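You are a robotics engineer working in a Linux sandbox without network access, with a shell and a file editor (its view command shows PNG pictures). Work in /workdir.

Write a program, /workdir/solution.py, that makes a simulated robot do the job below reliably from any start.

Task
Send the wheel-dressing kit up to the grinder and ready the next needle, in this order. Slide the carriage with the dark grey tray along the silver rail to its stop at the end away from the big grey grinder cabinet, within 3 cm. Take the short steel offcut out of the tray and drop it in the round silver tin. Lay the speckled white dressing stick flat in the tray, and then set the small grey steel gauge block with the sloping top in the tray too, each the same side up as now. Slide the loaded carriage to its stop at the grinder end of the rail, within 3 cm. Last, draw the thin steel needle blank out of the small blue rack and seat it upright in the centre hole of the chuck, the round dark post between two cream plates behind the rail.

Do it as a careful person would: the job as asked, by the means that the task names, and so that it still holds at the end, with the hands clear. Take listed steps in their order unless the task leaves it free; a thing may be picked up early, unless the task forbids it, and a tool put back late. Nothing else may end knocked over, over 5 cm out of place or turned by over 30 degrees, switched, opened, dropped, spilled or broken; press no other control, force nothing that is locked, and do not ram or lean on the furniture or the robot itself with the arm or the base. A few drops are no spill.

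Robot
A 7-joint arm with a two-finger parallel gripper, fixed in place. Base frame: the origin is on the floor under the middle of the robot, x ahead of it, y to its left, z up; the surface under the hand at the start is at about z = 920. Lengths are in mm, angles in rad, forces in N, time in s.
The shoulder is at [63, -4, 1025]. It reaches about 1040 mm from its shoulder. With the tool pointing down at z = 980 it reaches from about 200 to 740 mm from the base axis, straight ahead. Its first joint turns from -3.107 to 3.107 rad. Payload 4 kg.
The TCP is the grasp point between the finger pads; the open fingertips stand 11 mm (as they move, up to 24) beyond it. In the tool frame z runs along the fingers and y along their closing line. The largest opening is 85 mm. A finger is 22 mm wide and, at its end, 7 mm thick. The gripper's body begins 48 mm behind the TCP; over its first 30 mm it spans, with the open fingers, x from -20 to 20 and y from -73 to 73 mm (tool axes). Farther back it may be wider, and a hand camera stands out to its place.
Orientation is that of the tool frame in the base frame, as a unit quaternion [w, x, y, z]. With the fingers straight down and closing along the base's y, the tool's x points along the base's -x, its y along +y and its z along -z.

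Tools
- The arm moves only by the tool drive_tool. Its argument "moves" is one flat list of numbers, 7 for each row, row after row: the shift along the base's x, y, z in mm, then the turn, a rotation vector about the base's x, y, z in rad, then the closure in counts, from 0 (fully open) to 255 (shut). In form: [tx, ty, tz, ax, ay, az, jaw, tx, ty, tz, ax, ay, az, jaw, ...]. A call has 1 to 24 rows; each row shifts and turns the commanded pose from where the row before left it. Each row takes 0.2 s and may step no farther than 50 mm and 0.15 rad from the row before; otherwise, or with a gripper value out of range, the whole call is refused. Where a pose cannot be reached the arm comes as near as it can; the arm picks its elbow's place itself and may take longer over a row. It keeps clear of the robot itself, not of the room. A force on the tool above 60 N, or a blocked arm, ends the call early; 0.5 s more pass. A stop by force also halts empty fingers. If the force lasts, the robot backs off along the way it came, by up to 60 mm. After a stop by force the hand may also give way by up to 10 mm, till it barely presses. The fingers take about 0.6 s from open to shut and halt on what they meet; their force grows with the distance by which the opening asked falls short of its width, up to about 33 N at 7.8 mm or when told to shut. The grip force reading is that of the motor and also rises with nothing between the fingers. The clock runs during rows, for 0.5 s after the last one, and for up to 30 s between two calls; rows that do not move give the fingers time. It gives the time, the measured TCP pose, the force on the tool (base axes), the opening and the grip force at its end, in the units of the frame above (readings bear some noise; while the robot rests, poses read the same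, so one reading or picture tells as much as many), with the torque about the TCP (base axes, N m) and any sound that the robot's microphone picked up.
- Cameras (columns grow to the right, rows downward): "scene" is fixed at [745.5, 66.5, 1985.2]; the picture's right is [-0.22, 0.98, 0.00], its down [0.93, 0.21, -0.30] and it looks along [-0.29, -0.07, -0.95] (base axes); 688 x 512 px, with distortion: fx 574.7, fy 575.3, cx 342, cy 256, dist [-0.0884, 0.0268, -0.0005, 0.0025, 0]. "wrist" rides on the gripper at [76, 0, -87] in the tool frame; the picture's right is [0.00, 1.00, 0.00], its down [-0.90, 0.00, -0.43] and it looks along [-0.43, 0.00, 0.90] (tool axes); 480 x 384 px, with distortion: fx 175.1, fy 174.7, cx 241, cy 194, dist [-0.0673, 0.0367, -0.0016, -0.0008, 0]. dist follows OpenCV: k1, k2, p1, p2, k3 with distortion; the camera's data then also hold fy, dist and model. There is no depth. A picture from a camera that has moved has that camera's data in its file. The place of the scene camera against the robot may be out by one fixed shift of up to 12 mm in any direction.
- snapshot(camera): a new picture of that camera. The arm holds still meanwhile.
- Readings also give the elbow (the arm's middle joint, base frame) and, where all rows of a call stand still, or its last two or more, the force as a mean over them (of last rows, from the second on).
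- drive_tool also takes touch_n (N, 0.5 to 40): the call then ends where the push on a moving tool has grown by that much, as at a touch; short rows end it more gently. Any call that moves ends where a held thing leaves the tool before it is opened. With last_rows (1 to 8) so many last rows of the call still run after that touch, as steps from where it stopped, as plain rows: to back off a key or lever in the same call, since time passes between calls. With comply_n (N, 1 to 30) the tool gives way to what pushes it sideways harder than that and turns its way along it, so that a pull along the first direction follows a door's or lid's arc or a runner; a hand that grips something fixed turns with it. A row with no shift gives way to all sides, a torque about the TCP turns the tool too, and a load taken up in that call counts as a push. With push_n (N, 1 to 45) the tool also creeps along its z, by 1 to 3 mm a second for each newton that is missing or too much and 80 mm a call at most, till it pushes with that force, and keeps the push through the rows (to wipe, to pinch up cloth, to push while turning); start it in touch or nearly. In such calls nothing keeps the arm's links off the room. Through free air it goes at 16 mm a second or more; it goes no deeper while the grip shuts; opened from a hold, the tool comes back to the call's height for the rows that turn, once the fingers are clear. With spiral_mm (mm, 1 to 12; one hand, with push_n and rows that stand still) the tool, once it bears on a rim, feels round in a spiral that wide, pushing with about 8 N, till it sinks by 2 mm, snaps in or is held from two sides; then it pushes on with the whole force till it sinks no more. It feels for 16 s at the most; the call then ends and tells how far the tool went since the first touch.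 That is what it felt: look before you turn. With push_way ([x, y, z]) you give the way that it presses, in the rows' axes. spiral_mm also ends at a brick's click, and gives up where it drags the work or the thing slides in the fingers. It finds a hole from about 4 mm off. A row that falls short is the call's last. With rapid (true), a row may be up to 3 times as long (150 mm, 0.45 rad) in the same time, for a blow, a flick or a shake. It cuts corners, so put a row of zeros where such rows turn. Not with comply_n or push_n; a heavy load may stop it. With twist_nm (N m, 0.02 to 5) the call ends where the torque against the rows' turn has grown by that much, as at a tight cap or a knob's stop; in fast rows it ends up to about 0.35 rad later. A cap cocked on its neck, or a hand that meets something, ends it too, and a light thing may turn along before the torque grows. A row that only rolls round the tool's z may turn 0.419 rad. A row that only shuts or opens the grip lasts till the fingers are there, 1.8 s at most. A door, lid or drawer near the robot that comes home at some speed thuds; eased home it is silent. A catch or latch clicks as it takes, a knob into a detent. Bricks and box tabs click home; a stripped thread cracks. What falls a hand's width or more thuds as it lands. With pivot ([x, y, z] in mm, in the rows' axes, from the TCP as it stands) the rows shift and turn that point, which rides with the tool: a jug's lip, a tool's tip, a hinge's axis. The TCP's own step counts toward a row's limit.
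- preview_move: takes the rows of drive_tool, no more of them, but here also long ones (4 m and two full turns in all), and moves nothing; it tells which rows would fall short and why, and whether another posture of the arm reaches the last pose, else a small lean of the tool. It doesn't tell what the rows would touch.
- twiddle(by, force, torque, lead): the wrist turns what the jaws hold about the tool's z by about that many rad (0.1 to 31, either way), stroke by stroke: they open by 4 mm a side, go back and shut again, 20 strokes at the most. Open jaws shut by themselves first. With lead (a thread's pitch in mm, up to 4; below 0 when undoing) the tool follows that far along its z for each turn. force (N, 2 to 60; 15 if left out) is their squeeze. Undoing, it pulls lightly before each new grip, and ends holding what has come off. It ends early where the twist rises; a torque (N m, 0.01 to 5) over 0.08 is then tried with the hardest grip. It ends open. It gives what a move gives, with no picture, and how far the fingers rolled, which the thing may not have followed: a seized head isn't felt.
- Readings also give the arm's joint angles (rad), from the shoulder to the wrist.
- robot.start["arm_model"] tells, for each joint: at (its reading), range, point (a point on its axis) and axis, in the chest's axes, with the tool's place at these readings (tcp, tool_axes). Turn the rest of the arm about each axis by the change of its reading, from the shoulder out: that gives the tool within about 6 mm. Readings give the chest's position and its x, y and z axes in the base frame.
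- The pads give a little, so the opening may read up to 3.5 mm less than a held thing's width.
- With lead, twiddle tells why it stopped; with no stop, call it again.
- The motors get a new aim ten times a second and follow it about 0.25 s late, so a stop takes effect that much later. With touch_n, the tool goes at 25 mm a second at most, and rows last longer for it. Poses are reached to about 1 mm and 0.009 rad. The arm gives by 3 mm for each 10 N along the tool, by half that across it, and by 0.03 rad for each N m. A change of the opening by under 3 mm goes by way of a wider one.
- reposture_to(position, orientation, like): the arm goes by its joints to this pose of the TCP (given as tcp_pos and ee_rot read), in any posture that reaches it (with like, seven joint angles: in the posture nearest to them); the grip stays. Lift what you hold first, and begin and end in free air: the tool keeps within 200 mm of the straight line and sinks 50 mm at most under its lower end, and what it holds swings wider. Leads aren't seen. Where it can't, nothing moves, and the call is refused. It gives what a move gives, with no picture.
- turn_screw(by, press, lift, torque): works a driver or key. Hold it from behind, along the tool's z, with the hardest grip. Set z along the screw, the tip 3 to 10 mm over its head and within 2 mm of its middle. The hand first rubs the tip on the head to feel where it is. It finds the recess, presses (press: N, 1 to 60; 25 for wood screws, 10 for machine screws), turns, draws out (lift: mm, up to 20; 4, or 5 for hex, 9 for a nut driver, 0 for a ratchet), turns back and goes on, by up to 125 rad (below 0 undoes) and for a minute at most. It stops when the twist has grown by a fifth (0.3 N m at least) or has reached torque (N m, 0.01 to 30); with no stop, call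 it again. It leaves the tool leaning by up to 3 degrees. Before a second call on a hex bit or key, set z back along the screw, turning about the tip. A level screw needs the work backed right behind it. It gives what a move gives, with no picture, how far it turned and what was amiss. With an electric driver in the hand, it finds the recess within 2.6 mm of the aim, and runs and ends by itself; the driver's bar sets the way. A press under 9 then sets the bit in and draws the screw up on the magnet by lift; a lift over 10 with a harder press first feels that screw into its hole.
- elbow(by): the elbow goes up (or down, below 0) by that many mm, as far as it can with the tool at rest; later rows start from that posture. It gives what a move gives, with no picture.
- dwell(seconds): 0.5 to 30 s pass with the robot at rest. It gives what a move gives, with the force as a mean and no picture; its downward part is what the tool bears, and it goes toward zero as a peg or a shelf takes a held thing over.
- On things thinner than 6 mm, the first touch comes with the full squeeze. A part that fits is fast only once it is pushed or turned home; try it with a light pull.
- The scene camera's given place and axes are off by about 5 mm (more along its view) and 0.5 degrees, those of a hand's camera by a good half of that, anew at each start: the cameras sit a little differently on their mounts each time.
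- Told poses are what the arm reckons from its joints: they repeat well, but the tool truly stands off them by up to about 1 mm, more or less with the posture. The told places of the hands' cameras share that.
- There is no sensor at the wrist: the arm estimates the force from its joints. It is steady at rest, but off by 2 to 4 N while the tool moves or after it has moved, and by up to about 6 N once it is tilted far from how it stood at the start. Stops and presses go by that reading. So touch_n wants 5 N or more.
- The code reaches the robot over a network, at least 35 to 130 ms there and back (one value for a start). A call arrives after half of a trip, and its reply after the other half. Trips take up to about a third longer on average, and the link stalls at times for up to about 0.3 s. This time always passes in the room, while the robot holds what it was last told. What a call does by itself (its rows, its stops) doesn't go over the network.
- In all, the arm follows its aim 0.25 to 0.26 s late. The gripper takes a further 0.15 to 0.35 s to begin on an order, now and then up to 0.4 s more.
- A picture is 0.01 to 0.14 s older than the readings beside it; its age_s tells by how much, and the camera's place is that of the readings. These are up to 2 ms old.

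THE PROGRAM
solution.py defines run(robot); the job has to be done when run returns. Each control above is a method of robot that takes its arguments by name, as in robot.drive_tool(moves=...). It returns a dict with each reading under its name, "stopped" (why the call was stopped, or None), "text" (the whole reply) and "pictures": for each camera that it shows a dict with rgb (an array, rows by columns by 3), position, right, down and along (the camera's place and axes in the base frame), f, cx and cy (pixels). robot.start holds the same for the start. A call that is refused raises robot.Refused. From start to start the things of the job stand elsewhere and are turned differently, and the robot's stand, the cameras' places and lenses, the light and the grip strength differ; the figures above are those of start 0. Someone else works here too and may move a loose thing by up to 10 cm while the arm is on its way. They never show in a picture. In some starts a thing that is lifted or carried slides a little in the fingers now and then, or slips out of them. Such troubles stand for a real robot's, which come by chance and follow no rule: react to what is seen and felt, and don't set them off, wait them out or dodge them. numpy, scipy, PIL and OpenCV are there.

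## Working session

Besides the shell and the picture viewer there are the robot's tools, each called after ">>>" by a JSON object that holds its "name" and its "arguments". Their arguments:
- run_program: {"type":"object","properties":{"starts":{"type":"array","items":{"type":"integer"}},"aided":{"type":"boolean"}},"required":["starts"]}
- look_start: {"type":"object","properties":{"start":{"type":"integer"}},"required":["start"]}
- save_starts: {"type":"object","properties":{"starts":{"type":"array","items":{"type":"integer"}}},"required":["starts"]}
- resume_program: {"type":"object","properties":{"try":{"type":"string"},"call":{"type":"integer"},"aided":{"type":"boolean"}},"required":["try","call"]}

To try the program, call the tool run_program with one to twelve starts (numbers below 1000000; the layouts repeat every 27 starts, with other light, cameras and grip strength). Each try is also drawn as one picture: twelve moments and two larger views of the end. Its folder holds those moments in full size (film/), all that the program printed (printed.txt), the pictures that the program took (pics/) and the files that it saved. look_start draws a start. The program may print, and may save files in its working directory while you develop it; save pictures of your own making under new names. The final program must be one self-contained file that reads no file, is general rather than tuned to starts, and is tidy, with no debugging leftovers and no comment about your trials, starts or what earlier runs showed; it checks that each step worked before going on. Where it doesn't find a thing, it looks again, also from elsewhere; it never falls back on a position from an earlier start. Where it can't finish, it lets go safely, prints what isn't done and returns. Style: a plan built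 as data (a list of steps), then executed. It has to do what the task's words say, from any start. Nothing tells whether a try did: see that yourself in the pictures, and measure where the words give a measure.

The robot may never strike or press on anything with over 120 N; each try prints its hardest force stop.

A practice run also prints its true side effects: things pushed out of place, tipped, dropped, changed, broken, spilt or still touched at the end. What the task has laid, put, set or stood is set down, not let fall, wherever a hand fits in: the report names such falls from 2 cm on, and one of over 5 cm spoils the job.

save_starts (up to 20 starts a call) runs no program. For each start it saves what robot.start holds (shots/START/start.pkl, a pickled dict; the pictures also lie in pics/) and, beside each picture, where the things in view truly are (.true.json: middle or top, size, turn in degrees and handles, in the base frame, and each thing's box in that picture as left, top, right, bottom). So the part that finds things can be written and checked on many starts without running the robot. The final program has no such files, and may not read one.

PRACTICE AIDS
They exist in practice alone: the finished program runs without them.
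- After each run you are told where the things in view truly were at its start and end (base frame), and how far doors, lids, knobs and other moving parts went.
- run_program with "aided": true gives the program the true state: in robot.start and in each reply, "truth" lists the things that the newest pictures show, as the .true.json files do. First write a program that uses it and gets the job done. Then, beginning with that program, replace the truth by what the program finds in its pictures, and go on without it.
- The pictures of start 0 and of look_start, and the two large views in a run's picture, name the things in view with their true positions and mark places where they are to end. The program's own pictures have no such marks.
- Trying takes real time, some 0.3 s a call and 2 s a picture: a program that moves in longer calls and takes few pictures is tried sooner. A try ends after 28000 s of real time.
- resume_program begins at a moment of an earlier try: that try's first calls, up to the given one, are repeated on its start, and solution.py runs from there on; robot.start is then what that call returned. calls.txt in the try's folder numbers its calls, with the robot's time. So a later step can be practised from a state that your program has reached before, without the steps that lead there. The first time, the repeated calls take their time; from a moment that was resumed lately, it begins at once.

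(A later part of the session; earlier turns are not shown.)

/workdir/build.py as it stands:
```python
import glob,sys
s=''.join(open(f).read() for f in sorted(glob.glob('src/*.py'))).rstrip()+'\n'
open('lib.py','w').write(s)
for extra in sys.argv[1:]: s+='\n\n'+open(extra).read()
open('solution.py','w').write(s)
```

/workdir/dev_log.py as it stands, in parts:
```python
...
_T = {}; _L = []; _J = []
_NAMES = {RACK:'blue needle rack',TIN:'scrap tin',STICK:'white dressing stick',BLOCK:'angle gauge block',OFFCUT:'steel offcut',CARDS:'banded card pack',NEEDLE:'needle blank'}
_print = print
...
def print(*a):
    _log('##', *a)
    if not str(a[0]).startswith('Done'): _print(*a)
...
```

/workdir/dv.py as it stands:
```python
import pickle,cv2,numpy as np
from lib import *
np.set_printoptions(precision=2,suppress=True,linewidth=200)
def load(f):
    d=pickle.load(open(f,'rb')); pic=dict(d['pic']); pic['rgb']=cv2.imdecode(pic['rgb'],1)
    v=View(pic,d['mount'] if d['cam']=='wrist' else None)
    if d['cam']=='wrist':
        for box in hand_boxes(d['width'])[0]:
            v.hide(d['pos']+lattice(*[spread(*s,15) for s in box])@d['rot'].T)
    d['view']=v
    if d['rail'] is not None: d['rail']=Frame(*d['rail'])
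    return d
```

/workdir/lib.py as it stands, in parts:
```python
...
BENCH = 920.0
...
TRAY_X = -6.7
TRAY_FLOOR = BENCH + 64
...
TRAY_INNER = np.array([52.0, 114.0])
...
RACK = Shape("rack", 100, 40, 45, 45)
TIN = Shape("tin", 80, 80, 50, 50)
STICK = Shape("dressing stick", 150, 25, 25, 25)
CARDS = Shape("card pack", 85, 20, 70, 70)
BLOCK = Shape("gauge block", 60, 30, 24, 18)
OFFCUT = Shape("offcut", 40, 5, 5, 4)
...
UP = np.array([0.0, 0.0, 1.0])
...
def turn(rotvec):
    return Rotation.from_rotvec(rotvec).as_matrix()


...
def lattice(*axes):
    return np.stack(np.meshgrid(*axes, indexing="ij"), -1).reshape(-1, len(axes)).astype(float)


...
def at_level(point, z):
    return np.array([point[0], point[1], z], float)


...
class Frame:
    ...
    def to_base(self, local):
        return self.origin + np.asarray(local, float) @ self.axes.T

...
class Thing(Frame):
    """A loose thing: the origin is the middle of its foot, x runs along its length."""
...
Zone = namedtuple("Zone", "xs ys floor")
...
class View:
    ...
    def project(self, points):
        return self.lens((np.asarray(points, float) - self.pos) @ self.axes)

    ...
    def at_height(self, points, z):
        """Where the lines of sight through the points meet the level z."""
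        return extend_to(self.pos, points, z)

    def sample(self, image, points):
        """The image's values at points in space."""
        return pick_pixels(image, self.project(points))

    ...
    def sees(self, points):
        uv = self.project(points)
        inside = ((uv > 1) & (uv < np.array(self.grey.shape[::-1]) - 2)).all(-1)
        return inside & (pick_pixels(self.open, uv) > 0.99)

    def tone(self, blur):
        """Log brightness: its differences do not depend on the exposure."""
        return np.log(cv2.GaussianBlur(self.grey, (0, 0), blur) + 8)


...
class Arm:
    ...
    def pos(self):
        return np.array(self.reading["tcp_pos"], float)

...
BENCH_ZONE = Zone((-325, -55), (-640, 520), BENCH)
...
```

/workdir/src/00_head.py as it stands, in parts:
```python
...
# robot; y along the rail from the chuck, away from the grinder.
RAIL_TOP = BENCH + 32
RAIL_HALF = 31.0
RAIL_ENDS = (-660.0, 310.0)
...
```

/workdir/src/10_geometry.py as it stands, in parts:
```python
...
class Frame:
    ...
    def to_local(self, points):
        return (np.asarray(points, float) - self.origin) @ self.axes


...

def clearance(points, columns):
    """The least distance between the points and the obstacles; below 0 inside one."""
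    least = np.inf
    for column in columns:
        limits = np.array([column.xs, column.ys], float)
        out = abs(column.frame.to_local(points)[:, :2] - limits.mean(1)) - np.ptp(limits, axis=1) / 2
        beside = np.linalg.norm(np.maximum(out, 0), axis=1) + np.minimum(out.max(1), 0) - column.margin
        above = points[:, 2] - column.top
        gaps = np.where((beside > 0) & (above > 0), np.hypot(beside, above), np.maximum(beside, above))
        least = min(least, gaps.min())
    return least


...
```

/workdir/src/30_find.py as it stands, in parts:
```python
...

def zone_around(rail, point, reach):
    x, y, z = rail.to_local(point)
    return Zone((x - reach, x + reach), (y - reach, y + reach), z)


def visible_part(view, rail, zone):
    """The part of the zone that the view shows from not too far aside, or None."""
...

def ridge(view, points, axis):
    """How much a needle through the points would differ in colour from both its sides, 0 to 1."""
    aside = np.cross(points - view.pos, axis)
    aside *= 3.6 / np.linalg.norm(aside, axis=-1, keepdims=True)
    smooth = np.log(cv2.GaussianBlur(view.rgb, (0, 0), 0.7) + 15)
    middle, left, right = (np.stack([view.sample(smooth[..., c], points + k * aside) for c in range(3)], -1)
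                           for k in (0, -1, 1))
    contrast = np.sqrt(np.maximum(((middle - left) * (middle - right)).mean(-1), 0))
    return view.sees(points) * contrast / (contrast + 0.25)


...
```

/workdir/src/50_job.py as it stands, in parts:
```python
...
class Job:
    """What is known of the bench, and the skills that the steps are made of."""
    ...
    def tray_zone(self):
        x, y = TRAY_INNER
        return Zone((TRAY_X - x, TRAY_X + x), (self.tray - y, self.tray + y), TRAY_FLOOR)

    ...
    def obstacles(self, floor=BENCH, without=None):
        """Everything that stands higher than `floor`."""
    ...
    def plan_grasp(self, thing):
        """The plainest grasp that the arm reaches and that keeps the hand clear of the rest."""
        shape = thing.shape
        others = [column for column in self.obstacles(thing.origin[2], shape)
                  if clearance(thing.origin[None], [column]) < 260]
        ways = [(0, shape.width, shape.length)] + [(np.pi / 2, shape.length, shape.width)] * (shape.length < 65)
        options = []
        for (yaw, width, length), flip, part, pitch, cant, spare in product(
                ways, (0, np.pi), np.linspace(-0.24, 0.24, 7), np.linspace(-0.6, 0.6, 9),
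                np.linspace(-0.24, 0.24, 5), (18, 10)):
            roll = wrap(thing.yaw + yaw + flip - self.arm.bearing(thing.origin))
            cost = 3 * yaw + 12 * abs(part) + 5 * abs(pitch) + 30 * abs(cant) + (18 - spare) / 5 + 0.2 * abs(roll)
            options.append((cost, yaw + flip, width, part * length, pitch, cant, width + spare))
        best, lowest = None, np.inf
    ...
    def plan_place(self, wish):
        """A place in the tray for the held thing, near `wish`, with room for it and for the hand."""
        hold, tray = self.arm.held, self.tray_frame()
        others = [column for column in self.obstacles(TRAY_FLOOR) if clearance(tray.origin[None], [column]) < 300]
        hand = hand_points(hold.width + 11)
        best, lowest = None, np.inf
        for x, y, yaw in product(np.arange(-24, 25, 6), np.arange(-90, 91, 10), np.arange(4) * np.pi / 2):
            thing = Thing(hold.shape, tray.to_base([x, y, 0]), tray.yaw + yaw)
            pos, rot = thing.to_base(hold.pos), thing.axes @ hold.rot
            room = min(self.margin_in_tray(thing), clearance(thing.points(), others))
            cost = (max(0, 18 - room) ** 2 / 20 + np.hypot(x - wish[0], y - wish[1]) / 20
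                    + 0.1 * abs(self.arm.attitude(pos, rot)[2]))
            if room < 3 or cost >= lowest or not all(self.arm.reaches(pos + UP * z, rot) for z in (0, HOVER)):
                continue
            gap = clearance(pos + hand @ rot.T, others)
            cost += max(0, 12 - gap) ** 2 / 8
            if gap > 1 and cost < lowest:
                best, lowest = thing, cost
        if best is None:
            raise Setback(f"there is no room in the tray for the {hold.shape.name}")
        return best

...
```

```bash
cd /workdir && python3 - <<'E'
p='src/30_find.py'; s=open(p).read()
i=s.index("def zone_around(")
s=s[:i]+'''def best_rod(view, image, rail, zone, shape, step, yaws):
    """The best line of a rod's length that is darker or brighter than both its sides."""
    middle = rail.to_base([np.mean(zone.xs), np.mean(zone.ys), zone.floor + shape.width / 2])
    half = np.array([np.ptp(zone.xs), np.ptp(zone.ys)]) / 2
    xs, ys = (np.arange(-size, size, step) for size in half + shape.length / 2 + 15)
    points = middle + lattice(xs, ys, [0]).reshape(len(xs), len(ys), 3) @ rail.axes.T
    within = (abs(xs) < half[0])[:, None] & (abs(ys) < half[1])
    flat = np.float32(np.dstack([view.sample(image, points), view.sees(points), within]))

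    def moved(grid, along=0.0, across=0.0):
        return np.roll(grid, (round(along / step), round(across / step)), (0, 1))

    def mean_along(grid, length):
        return cv2.blur(grid, (1, round(length / step) | 1))

    best = None
    for yaw in yaws:
        axes = turn(UP * yaw)[:2, :2]
        reach = abs(axes.T) @ half + [shape.length / 2 + 15, 10]
        first = (-axes @ reach - [xs[0], ys[0]]) / step
        shade, seen, wanted = cv2.split(cv2.warpAffine(
            flat, np.c_[axes[::-1, ::-1], first[::-1]], tuple(np.int32(2 * reach[::-1] / step).tolist()),
            flags=cv2.INTER_LINEAR | cv2.WARP_INVERSE_MAP))
        shade, flank = mean_along(shade, 5), shape.width / 2 + 2.5
        left, right = moved(shade, 0, flank), moved(shade, 0, -flank)
        lines = [moved(shade, 0, k * (shape.width / 2 - 1)) for k in (-1, 0, 1)]
        contrast = np.sqrt(sum(np.maximum((line - left) * (line - right), 0) for line in lines) / 3)
        contrast = contrast / (contrast + 0.08 + abs(left - right) / 2)
        quarters = mean_along(contrast * seen, shape.length / 4)
        quarters = [moved(quarters, k * shape.length / 8) for k in (-3, -1, 1, 3)]
        beyond = mean_along(np.maximum(contrast, (1 - seen) / 2), 8)
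        beyond = np.maximum(*[moved(beyond, k * (shape.length / 2 + 7)) for k in (-1, 1)])
        scores = wanted * (np.minimum.reduce(quarters) / 2 + sum(quarters) / 8 - beyond)
        peak = np.unravel_index(scores.argmax(), scores.shape)
        if best is None or scores[peak] > best.score:
            place = middle + rail.axes[:, :2] @ axes @ (np.array(peak) * step - reach)
            best = Thing(shape, at_level(place, zone.floor), rail.yaw + yaw, scores[peak])
    return best


'''+s[i:]
s=s.replace('''def ridge(view, points, axis):''','''def find_rod(view, rail, zone, shape, least=0.33):
    """The best fitting steel rod of this size that lies in the zone, or None."""
    zone = visible_part(view, rail, zone)
    if zone is None:
        return None
    image, twist = view.tone(0.6), 3.5 / shape.length
    rough = best_rod(view, image, rail, zone, shape, 1.0, np.arange(0, np.pi, twist))
    yaws = rough.yaw - rail.yaw + twist * np.linspace(-1, 1, 11)
    rod = best_rod(view, image, rail, zone_around(rail, rough.origin, 4), shape, 0.5, yaws)
    return rod if rod.score > least else None


def ridge(view, points, axis):''')
open(p,'w').write(s)
E
python3 build.py; cat > t3.py <<'E'
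from dv import *
import glob,sys,time
hit=[];miss=[];false=[];t0=time.time();n=0
for R in sys.argv[1:]:
  for f in sorted(glob.glob(R+'/v*.pkl'))[5:24]:
    d=load(f)
    if d['cam']!='wrist' or d['tray'] is None: continue
    v,rail=d['view'],d['rail']; T=np.array(d['T']['steel offcut']['centre']); n+=1
    x,y=TRAY_INNER
    tin=np.array(d['T']['scrap tin']['centre']); tin[2]=924
    for nm,z in (('tray',Zone((TRAY_X-x,TRAY_X+x),(d['tray']-y,d['tray']+y),TRAY_FLOOR)),('bench',BENCH_ZONE),('tin',zone_around(rail,tin,25))):
        t=find_rod(v,rail,z,OFFCUT,-9)
        if t is None: continue
        e=np.linalg.norm(t.origin-T); tag=f[9:].replace('start','').replace('.pkl','')
        if e<7: hit.append((nm,round(float(t.score),2),round(float(np.linalg.norm((t.origin-T)[:2])),1),int(np.linalg.norm(T-v.pos))))
        else:
            if t.score>0.22: false.append((tag,nm,round(float(t.score),2),int(np.linalg.norm(v.project(t.origin)-v.project(T)))))
            if abs(T[2]-z.floor)<4 and v.sees(T[None])[0] and np.linalg.norm((T-v.pos)[:2])<100: miss.append((tag,nm))
print('hit',*hit);print('miss',*miss);print('false',*[f for f in false if f[3]>15]);print((time.time()-t0)/n)
E
python3 t3.py runs/012_start[0-2] > o1.txt & python3 t3.py runs/012_start[3-5] > o2.txt; wait; cat o1.txt o2.txt | tr -d "',"
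```

```text
hit (tray 0.61 2.9 218) (tray 0.71 0.7 143) (tray 0.61 1.4 146) (tray 0.76 0.7 144) (tray 0.61 1.8 140) (tray 0.67 0.6 141) (tray 0.75 0.7 142) (tray 0.75 1.1 137) (tray 0.5 5.8 143) (tray 0.77 2.6 170) (tin 0.86 0.9 231) (tray 0.71 1.2 143) (tray 0.64 0.9 143) (tray 0.59 2.0 144) (tray 0.61 0.4 149) (tray 0.66 4.0 176) (bench 0.68 2.0 258) (bench 0.83 0.9 212) (bench 0.74 1.7 174)
miss (0/v012 tray) (0/v026 tray) (0/v042 tray) (0/v045 tray) (1/v012 tray) (1/v022 tray) (1/v026 tray) (2/v012 tray) (2/v021 tray) (2/v025 tray) (2/v028 tray) (2/v044 tray)
false (0/v012 tray 0.6 109) (0/v012 bench 0.62 70) (0/v012 tin 0.46 239) (0/v022 bench 0.62 167) (0/v024 bench 0.65 101) (0/v026 tray 0.61 70) (0/v026 bench 0.58 62) (0/v028 bench 0.57 129) (0/v030 bench 0.71 102) (0/v033 bench 0.52 2961) (0/v033 tin 0.52 2962) (0/v035 tray 0.55 144) (0/v035 bench 0.58 318) (0/v035 tin 0.37 390) (0/v037 tray 0.53 40) (0/v037 bench 0.71 52) (0/v040 bench 0.73 95) (0/v042 tray 0.57 96) (0/v042 bench 0.6 68) (0/v045 tray 0.63 145) (0/v045 bench 0.66 144) (0/v048 bench 0.69 72) (0/v052 bench 0.63 74) (0/v055 bench 0.57 1332) (0/v057 bench 0.53 2100) (0/v059 bench 0.58 1532) (1/v012 tray 0.56 108) (1/v012 bench 0.72 68) (1/v022 tray 0.6 102) (1/v022 bench 0.57 58) (1/v022 tin 0.54 232) (1/v024 bench 0.57 88) (1/v026 tray 0.59 68) (1/v026 bench 0.65 110) (1/v028 bench 0.59 124) (1/v032 bench 0.66 143) (1/v039 bench 0.64 222) (1/v039 tin 0.5 148) (1/v042 bench 0.61 224) (1/v042 tin 0.28 59) (1/v049 bench 0.65 144) (1/v052 bench 0.52 123) (1/v064 tray 0.55 131) (1/v064 bench 0.76 82) (1/v066 tray 0.51 261) (1/v066 bench 0.58 156) (1/v068 tray 0.48 148) (1/v068 bench 0.5 264) (1/v071 bench 0.56 481) (1/v083 tray 0.6 332) (1/v083 bench 0.72 195) (1/v085 tray 0.56 1291) (1/v085 bench 0.62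 1230) (1/v095 tray 0.64 133) (1/v095 bench 0.66 163) (1/v097 bench 0.64 35) (1/v097 tin 0.64 36) (2/v012 tray 0.57 103) (2/v012 bench 0.58 58) (2/v012 tin 0.53 134) (2/v021 tray 0.66 84) (2/v021 bench 0.59 51) (2/v023 bench 0.65 80) (2/v025 tray 0.52 64) (2/v025 bench 0.63 72) (2/v028 tray 0.54 127) (2/v028 bench 0.54 126) (2/v031 bench 0.67 95) (2/v034 bench 0.48 2858) (2/v036 tray 0.45 130) (2/v036 bench 0.46 308) (2/v038 tray 0.46 38) (2/v038 bench 0.45 136) (2/v042 bench 0.7 107) (2/v044 tray 0.55 75) (2/v044 bench 0.62 70) (2/v047 bench 0.54 120) (2/v051 bench 0.7 156) (2/v061 tray 0.45 190) (2/v064 tray 0.49 147) (2/v068 tray 0.34 79)
0.4702855165188129
hit (tray 0.76 3.2 215) (tray 0.68 2.7 139) (tray 0.54 3.8 149) (tray 0.73 5.4 164) (tin 0.71 2.0 231) (tray 0.59 1.4 219) (tray 0.74 1.9 144) (tray 0.55 3.4 154) (tray 0.79 1.0 175) (tin 0.85 3.1 237) (tray 0.58 5.7 216) (tray 0.67 0.2 137) (tray 0.57 1.6 150) (tray 0.79 3.7 164) (tin 0.77 1.7 232)
miss (3/v012 tray) (3/v029 tray) (4/v012 tray) (4/v029 tray) (5/v012 tray) (5/v029 tray)
false (3/v012 tray 0.61 110) (3/v012 bench 0.66 61) (3/v012 tin 0.51 232) (3/v022 bench 0.58 53) (3/v024 bench 0.6 74) (3/v026 bench 0.62 109) (3/v029 tray 0.59 131) (3/v029 bench 0.65 103) (3/v033 bench 0.57 118) (3/v041 bench 0.5 160) (3/v041 tin 0.35 124) (3/v044 bench 0.42 50) (3/v044 tin 0.32 44) (3/v051 bench 0.79 210) (3/v054 bench 0.6 1122) (3/v066 tray 0.59 151) (3/v066 bench 0.72 114) (3/v068 tray 0.67 362) (3/v068 bench 0.56 66) (3/v070 tray 0.46 236) (3/v070 bench 0.56 204) (3/v073 bench 0.59 222) (3/v083 tray 0.56 213) (3/v083 bench 0.74 243) (3/v085 tray 0.61 2966) (3/v085 bench 0.64 2877) (3/v095 tray 0.56 215) (3/v097 bench 0.56 974) (4/v012 tray 0.52 105) (4/v012 bench 0.67 57) (4/v022 bench 0.62 52) (4/v022 tin 0.52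 214) (4/v024 bench 0.62 80) (4/v026 bench 0.64 68) (4/v029 tray 0.5 137) (4/v029 bench 0.55 125) (4/v033 bench 0.68 184) (4/v040 bench 0.58 226) (4/v040 tin 0.46 136) (4/v043 bench 0.63 42) (4/v043 tin 0.33 46) (4/v050 bench 0.56 248) (4/v053 bench 0.51 177) (4/v065 tray 0.57 71) (4/v065 bench 0.68 132) (4/v067 tray 0.56 275) (4/v067 bench 0.57 143) (4/v069 tray 0.52 188) (4/v069 bench 0.65 114) (4/v071 tray 0.57 173) (4/v071 bench 0.58 50) (4/v074 tray 0.62 244) (4/v074 bench 0.68 182) (4/v086 tray 0.5 192) (4/v086 bench 0.69 114) (4/v088 tray 0.55 183) (4/v088 bench 0.55 202) (4/v090 tray 0.52 74) (4/v090 bench 0.71 169) (5/v012 tray 0.57 110) (5/v012 bench 0.63 97) (5/v022 bench 0.57 53) (5/v022 tin 0.47 246) (5/v024 bench 0.61 79) (5/v026 bench 0.65 71) (5/v029 tray 0.6 132) (5/v029 bench 0.59 133) (5/v033 bench 0.58 116) (5/v040 bench 0.48 164) (5/v040 tin 0.42 141) (5/v043 bench 0.58 197) (5/v043 tin 0.28 53) (5/v050 tray 0.57 219) (5/v050 bench 0.5 206) (5/v053 bench 0.53 359) (5/v055 tray 0.63 240) (5/v055 bench 0.5 151) (5/v058 tray 0.42 270) (5/v058 bench 0.52 169) (5/v070 tray 0.51 87) (5/v070 bench 0.69 165) (5/v072 tray 0.55 180) (5/v072 bench 0.5 170) (5/v074 tray 0.57 302) (5/v074 bench 0.59 121) (5/v077 bench 0.43 200) (5/v089 tray 0.63 150) (5/v089 bench 0.74 245) (5/v091 tray 0.59 2748) (5/v091 bench 0.59 2659)
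0.48847461165043343
```

```bash
cd /workdir && python3 - <<'E'
p='src/30_find.py'; s=open(p).read()
s=s.replace("def best_rod(view, image, rail, zone, shape, step, yaws):","def best_rod(view, image, rail, zone, shape, columns, step, yaws):")
s=s.replace('''    flat = np.float32(np.dstack([view.sample(image, points), view.sees(points), within]))
''','''    free = np.uint8(view.sees(points))
    for column in columns:
        corners = column_corners(column, middle[2], min(column.top, view.pos[2] - 30), 3)
        shadow = ((view.at_height(corners, middle[2]) - middle) @ rail.axes[:, :2] - [xs[0], ys[0]]) / step
        cv2.fillConvexPoly(free, cv2.convexHull(np.int32(shadow[:, ::-1].round())), 0)
    flat = np.float32(np.dstack([view.sample(image, points), free, within]))
''')
s=s.replace('''        beyond = mean_along(np.maximum(contrast, (1 - seen) / 2), 8)
''','''        beyond = cv2.dilate(mean_along(np.where(seen > 0.5, contrast, 0.25), 8), np.ones((1, round(9 / step) | 1)))
''')
s=s.replace("def find_rod(view, rail, zone, shape, least=0.33):","def find_rod(view, rail, zone, shape, columns, least=0.33):")
s=s.replace("zone, shape, 1.0, np.arange","zone, shape, columns, 1.0, np.arange").replace("4), shape, 0.5, yaws)","4), shape, columns, 0.5, yaws)")
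s=s.replace("that lies in the zone, or None.","that lies in the zone, outside the obstacles, or None.")
open(p,'w').write(s)
p='src/10_geometry.py'; s=open(p).read()
s=s.replace('''def clearance(points, columns):
    """The least distance between the points and the obstacles; below 0 inside one."""
    least = np.inf
    for column in columns:
        limits = np.array([column.xs, column.ys], float)
        out = abs(column.frame.to_local(points)[:, :2] - limits.mean(1)) - np.ptp(limits, axis=1) / 2
        beside = np.linalg.norm(np.maximum(out, 0), axis=1) + np.minimum(out.max(1), 0) - column.margin
        above = points[:, 2] - column.top
        gaps = np.where((beside > 0) & (above > 0), np.hypot(beside, above), np.maximum(beside, above))
        least = min(least, gaps.min())
    return least
''','''def column_corners(column, low, high, grow):
    grown = np.array([-1, 1]) * (column.margin + grow)
    return column.frame.to_base(lattice(np.sort(column.xs) + grown, np.sort(column.ys) + grown,
                                        np.array([low, high]) - column.frame.origin[2]))


def clearance(points, columns, least=60.0):
    """The distance between the points and the obstacles, up to `least`; below 0 inside one."""
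    for column in columns:
        near = points[points[:, 2] < column.top + max(least, 0)]
        limits = np.array([column.xs, column.ys], float)
        out = abs(column.frame.to_local(near)[:, :2] - limits.mean(1)) - np.ptp(limits, axis=1) / 2
        beside = np.linalg.norm(np.maximum(out, 0), axis=1) + np.minimum(out.max(1), 0) - column.margin
        above = near[:, 2] - column.top
        gaps = np.where((beside > 0) & (above > 0), np.hypot(beside, above), np.maximum(beside, above))
        least = gaps.min(initial=least)
    return least


def nearby(point, columns, reach=300.0):
    return [column for column in columns if clearance(point[None], [column], reach) < reach]
''')
open(p,'w').write(s)
p='src/50_job.py'; s=open(p).read()
s=s.replace('''        others = [column for column in self.obstacles(thing.origin[2], shape)
                  if clearance(thing.origin[None], [column]) < 260]
''','''        others = nearby(thing.origin, self.obstacles(thing.origin[2], shape))
''').replace("[column for column in self.obstacles(TRAY_FLOOR) if clearance(tray.origin[None], [column]) < 300]","nearby(tray.origin, self.obstacles(TRAY_FLOOR))")
open(p,'w').write(s)
E
python3 build.py; cat >> dv.py <<'E'
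NAMES = {RACK:'blue needle rack',TIN:'scrap tin',STICK:'white dressing stick',BLOCK:'angle gauge block',CARDS:'banded card pack'}
def job_of(d):
    j=Job.__new__(Job); j.rail=d['rail']; j.tray=d['tray']; j.things={}
    for sh,n in NAMES.items():
        t=d['T'].get(n)
        if t: j.things[sh]=Thing(sh,at_level(t['centre'],BENCH if t['centre'][2]<980 else TRAY_FLOOR),np.radians(t['yaw']+(90 if sh is BLOCK else 0)))
    return j
def crop(v,t,txt,r=50,k=1.5):
    im=cv2.cvtColor((255*(v.rgb/255)**0.7).astype(np.uint8),cv2.COLOR_RGB2BGR)
    for e in (-1,1): cv2.circle(im,tuple(int(a) for a in v.project(t.to_base([e*t.shape.length/2,0,t.shape.face]))),4,(0,0,255),1)
    im=cv2.resize(cv2.getRectSubPix(im,(2*r,2*r),tuple(float(a) for a in v.project(t.origin))),None,fx=k,fy=k)
    cv2.putText(im,txt,(2,11),0,0.4,(0,255,255),1); return im
def sheet(ims,cols,out='v/m.png'):
    if not ims: ims=[np.zeros((20,20,3),np.uint8)]
    while len(ims)%cols: ims.append(np.zeros_like(ims[0]))
    cv2.imwrite(out,np.vstack([np.hstack(ims[i:i+cols]) for i in range(0,len(ims),cols)]))
E
cat > t3.py <<'E'
from dv import *
import glob,sys,time
hit=[];miss=[];false=[]
for R in sys.argv[1:]:
  for f in sorted(glob.glob(R+'/v*.pkl'))[5:24]:
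    d=load(f)
    if d['cam']!='wrist' or d['tray'] is None: continue
    v,rail=d['view'],d['rail']; T=np.array(d['T']['steel offcut']['centre']); j=job_of(d)
    for nm,z in (('tray',j.tray_zone()),('bench',BENCH_ZONE)):
        t=find_rod(v,rail,z,OFFCUT,j.obstacles(z.floor),-9)
        if t is None: continue
        e=np.linalg.norm(t.origin-T); tag=f[9:].replace('start','').replace('.pkl','')
        if e<8: hit.append(round(float(t.score),2))
        else:
            false.append((float(t.score),crop(v,t,'%s %s %.2f'%(tag,nm,t.score))))
            if abs(T[2]-z.floor)<4 and v.sees(T[None])[0] and np.linalg.norm((T-v.pos)[:2])<100: miss.append(crop(v,Thing(OFFCUT,T,1.57),'MISS '+tag))
false.sort(key=lambda a:-a[0])
print('hit',*sorted(hit));print('miss',len(miss),'false',np.percentile([a[0] for a in false],[50,75,90,95,100]))
sheet([a[1] for a in false[:18]]+miss[:9],9)
E
python3 t3.py runs/012_start[0-5]
```

```text
hit 0.4 0.41 0.42 0.43 0.44 0.44 0.44 0.47 0.49 0.49 0.5 0.5 0.51 0.52 0.52 0.52 0.53 0.53 0.54 0.54 0.55 0.55 0.56 0.56 0.57 0.58 0.58 0.59 0.59 0.59 0.6 0.61 0.61 0.62 0.63 0.64 0.65 0.65 0.65 0.65 0.66 0.66 0.66 0.67 0.67 0.69 0.7 0.71 0.73
miss 0 false [0.25 0.29 0.34 0.39 0.77]
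```

View /workdir/v/m.png

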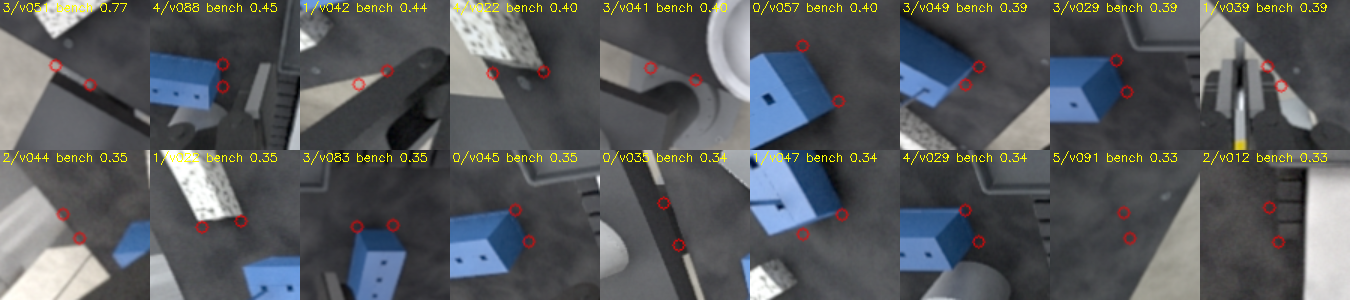

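```bash
cd /workdir && python3 - <<'E'
from dv import *
for s in range(6):
    rail=load('runs/012_start%d/v012.pkl'%s)['rail']; out=[]
    for n in (6,10):
        v=load('runs/012_start%d/v%03d.pkl'%(s,n))['view']; xs=np.arange(-380,-280,0.5); y=rail.to_local(v.pos)[1]
        g=v.sample(v.grey,rail.to_base(lattice(xs,np.arange(y-60,y+30,5),[BENCH]))).reshape(len(xs),-1)
        p=np.median(g,1); out.append(xs[np.argmin(p[4:]-p[:-4])+2])
    print(s,out)
E
python3 - <<'E'
p='/workdir/src/30_find.py'; s=open(p).read()
s=s.replace('''        contrast = contrast / (contrast + 0.08 + abs(left - right) / 2)
''','''        contrast = np.maximum(contrast - 0.025, 0) / (contrast + 0.06 + abs(left - right) / 2)
''').replace("free = np.uint8(view.sees(points))","free = np.uint8(view.sees(points) & (rail.to_local(points)[..., 0] > BENCH_EDGE + 6))").replace("view.pos[2] - 30), 3)","view.pos[2] - 30), 4)")
open(p,'w').write(s)
p='/workdir/src/00_head.py'; s=open(p).read()
s=s.replace("RAIL_TOP = BENCH + 32\n","BENCH_EDGE = -318.0\nRAIL_TOP = BENCH + 32\n")
open(p,'w').write(s)
E
python3 build.py; python3 t3.py runs/012_start[0-5]
```

```text
0 [np.float64(-319.0), np.float64(-320.0)]
1 [np.float64(-318.5), np.float64(-319.0)]
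2 [np.float64(-317.5), np.float64(-317.0)]
3 [np.float64(-317.5), np.float64(-306.5)]
4 [np.float64(-317.0), np.float64(-317.5)]
5 [np.float64(-318.0), np.float64(-317.5)]
hit 0.38 0.45 0.46 0.47 0.47 0.47 0.47 0.48 0.49 0.51 0.51 0.52 0.53 0.54 0.54 0.56 0.58 0.58 0.58 0.58 0.59 0.6 0.6 0.62 0.65 0.65 0.66 0.67 0.67 0.67 0.68 0.68 0.69 0.69 0.7 0.7 0.7 0.7 0.71 0.71 0.73 0.73 0.74 0.75 0.76 0.76 0.77 0.8 0.8
miss 0 false [0.21 0.25 0.29 0.31 0.44]
```

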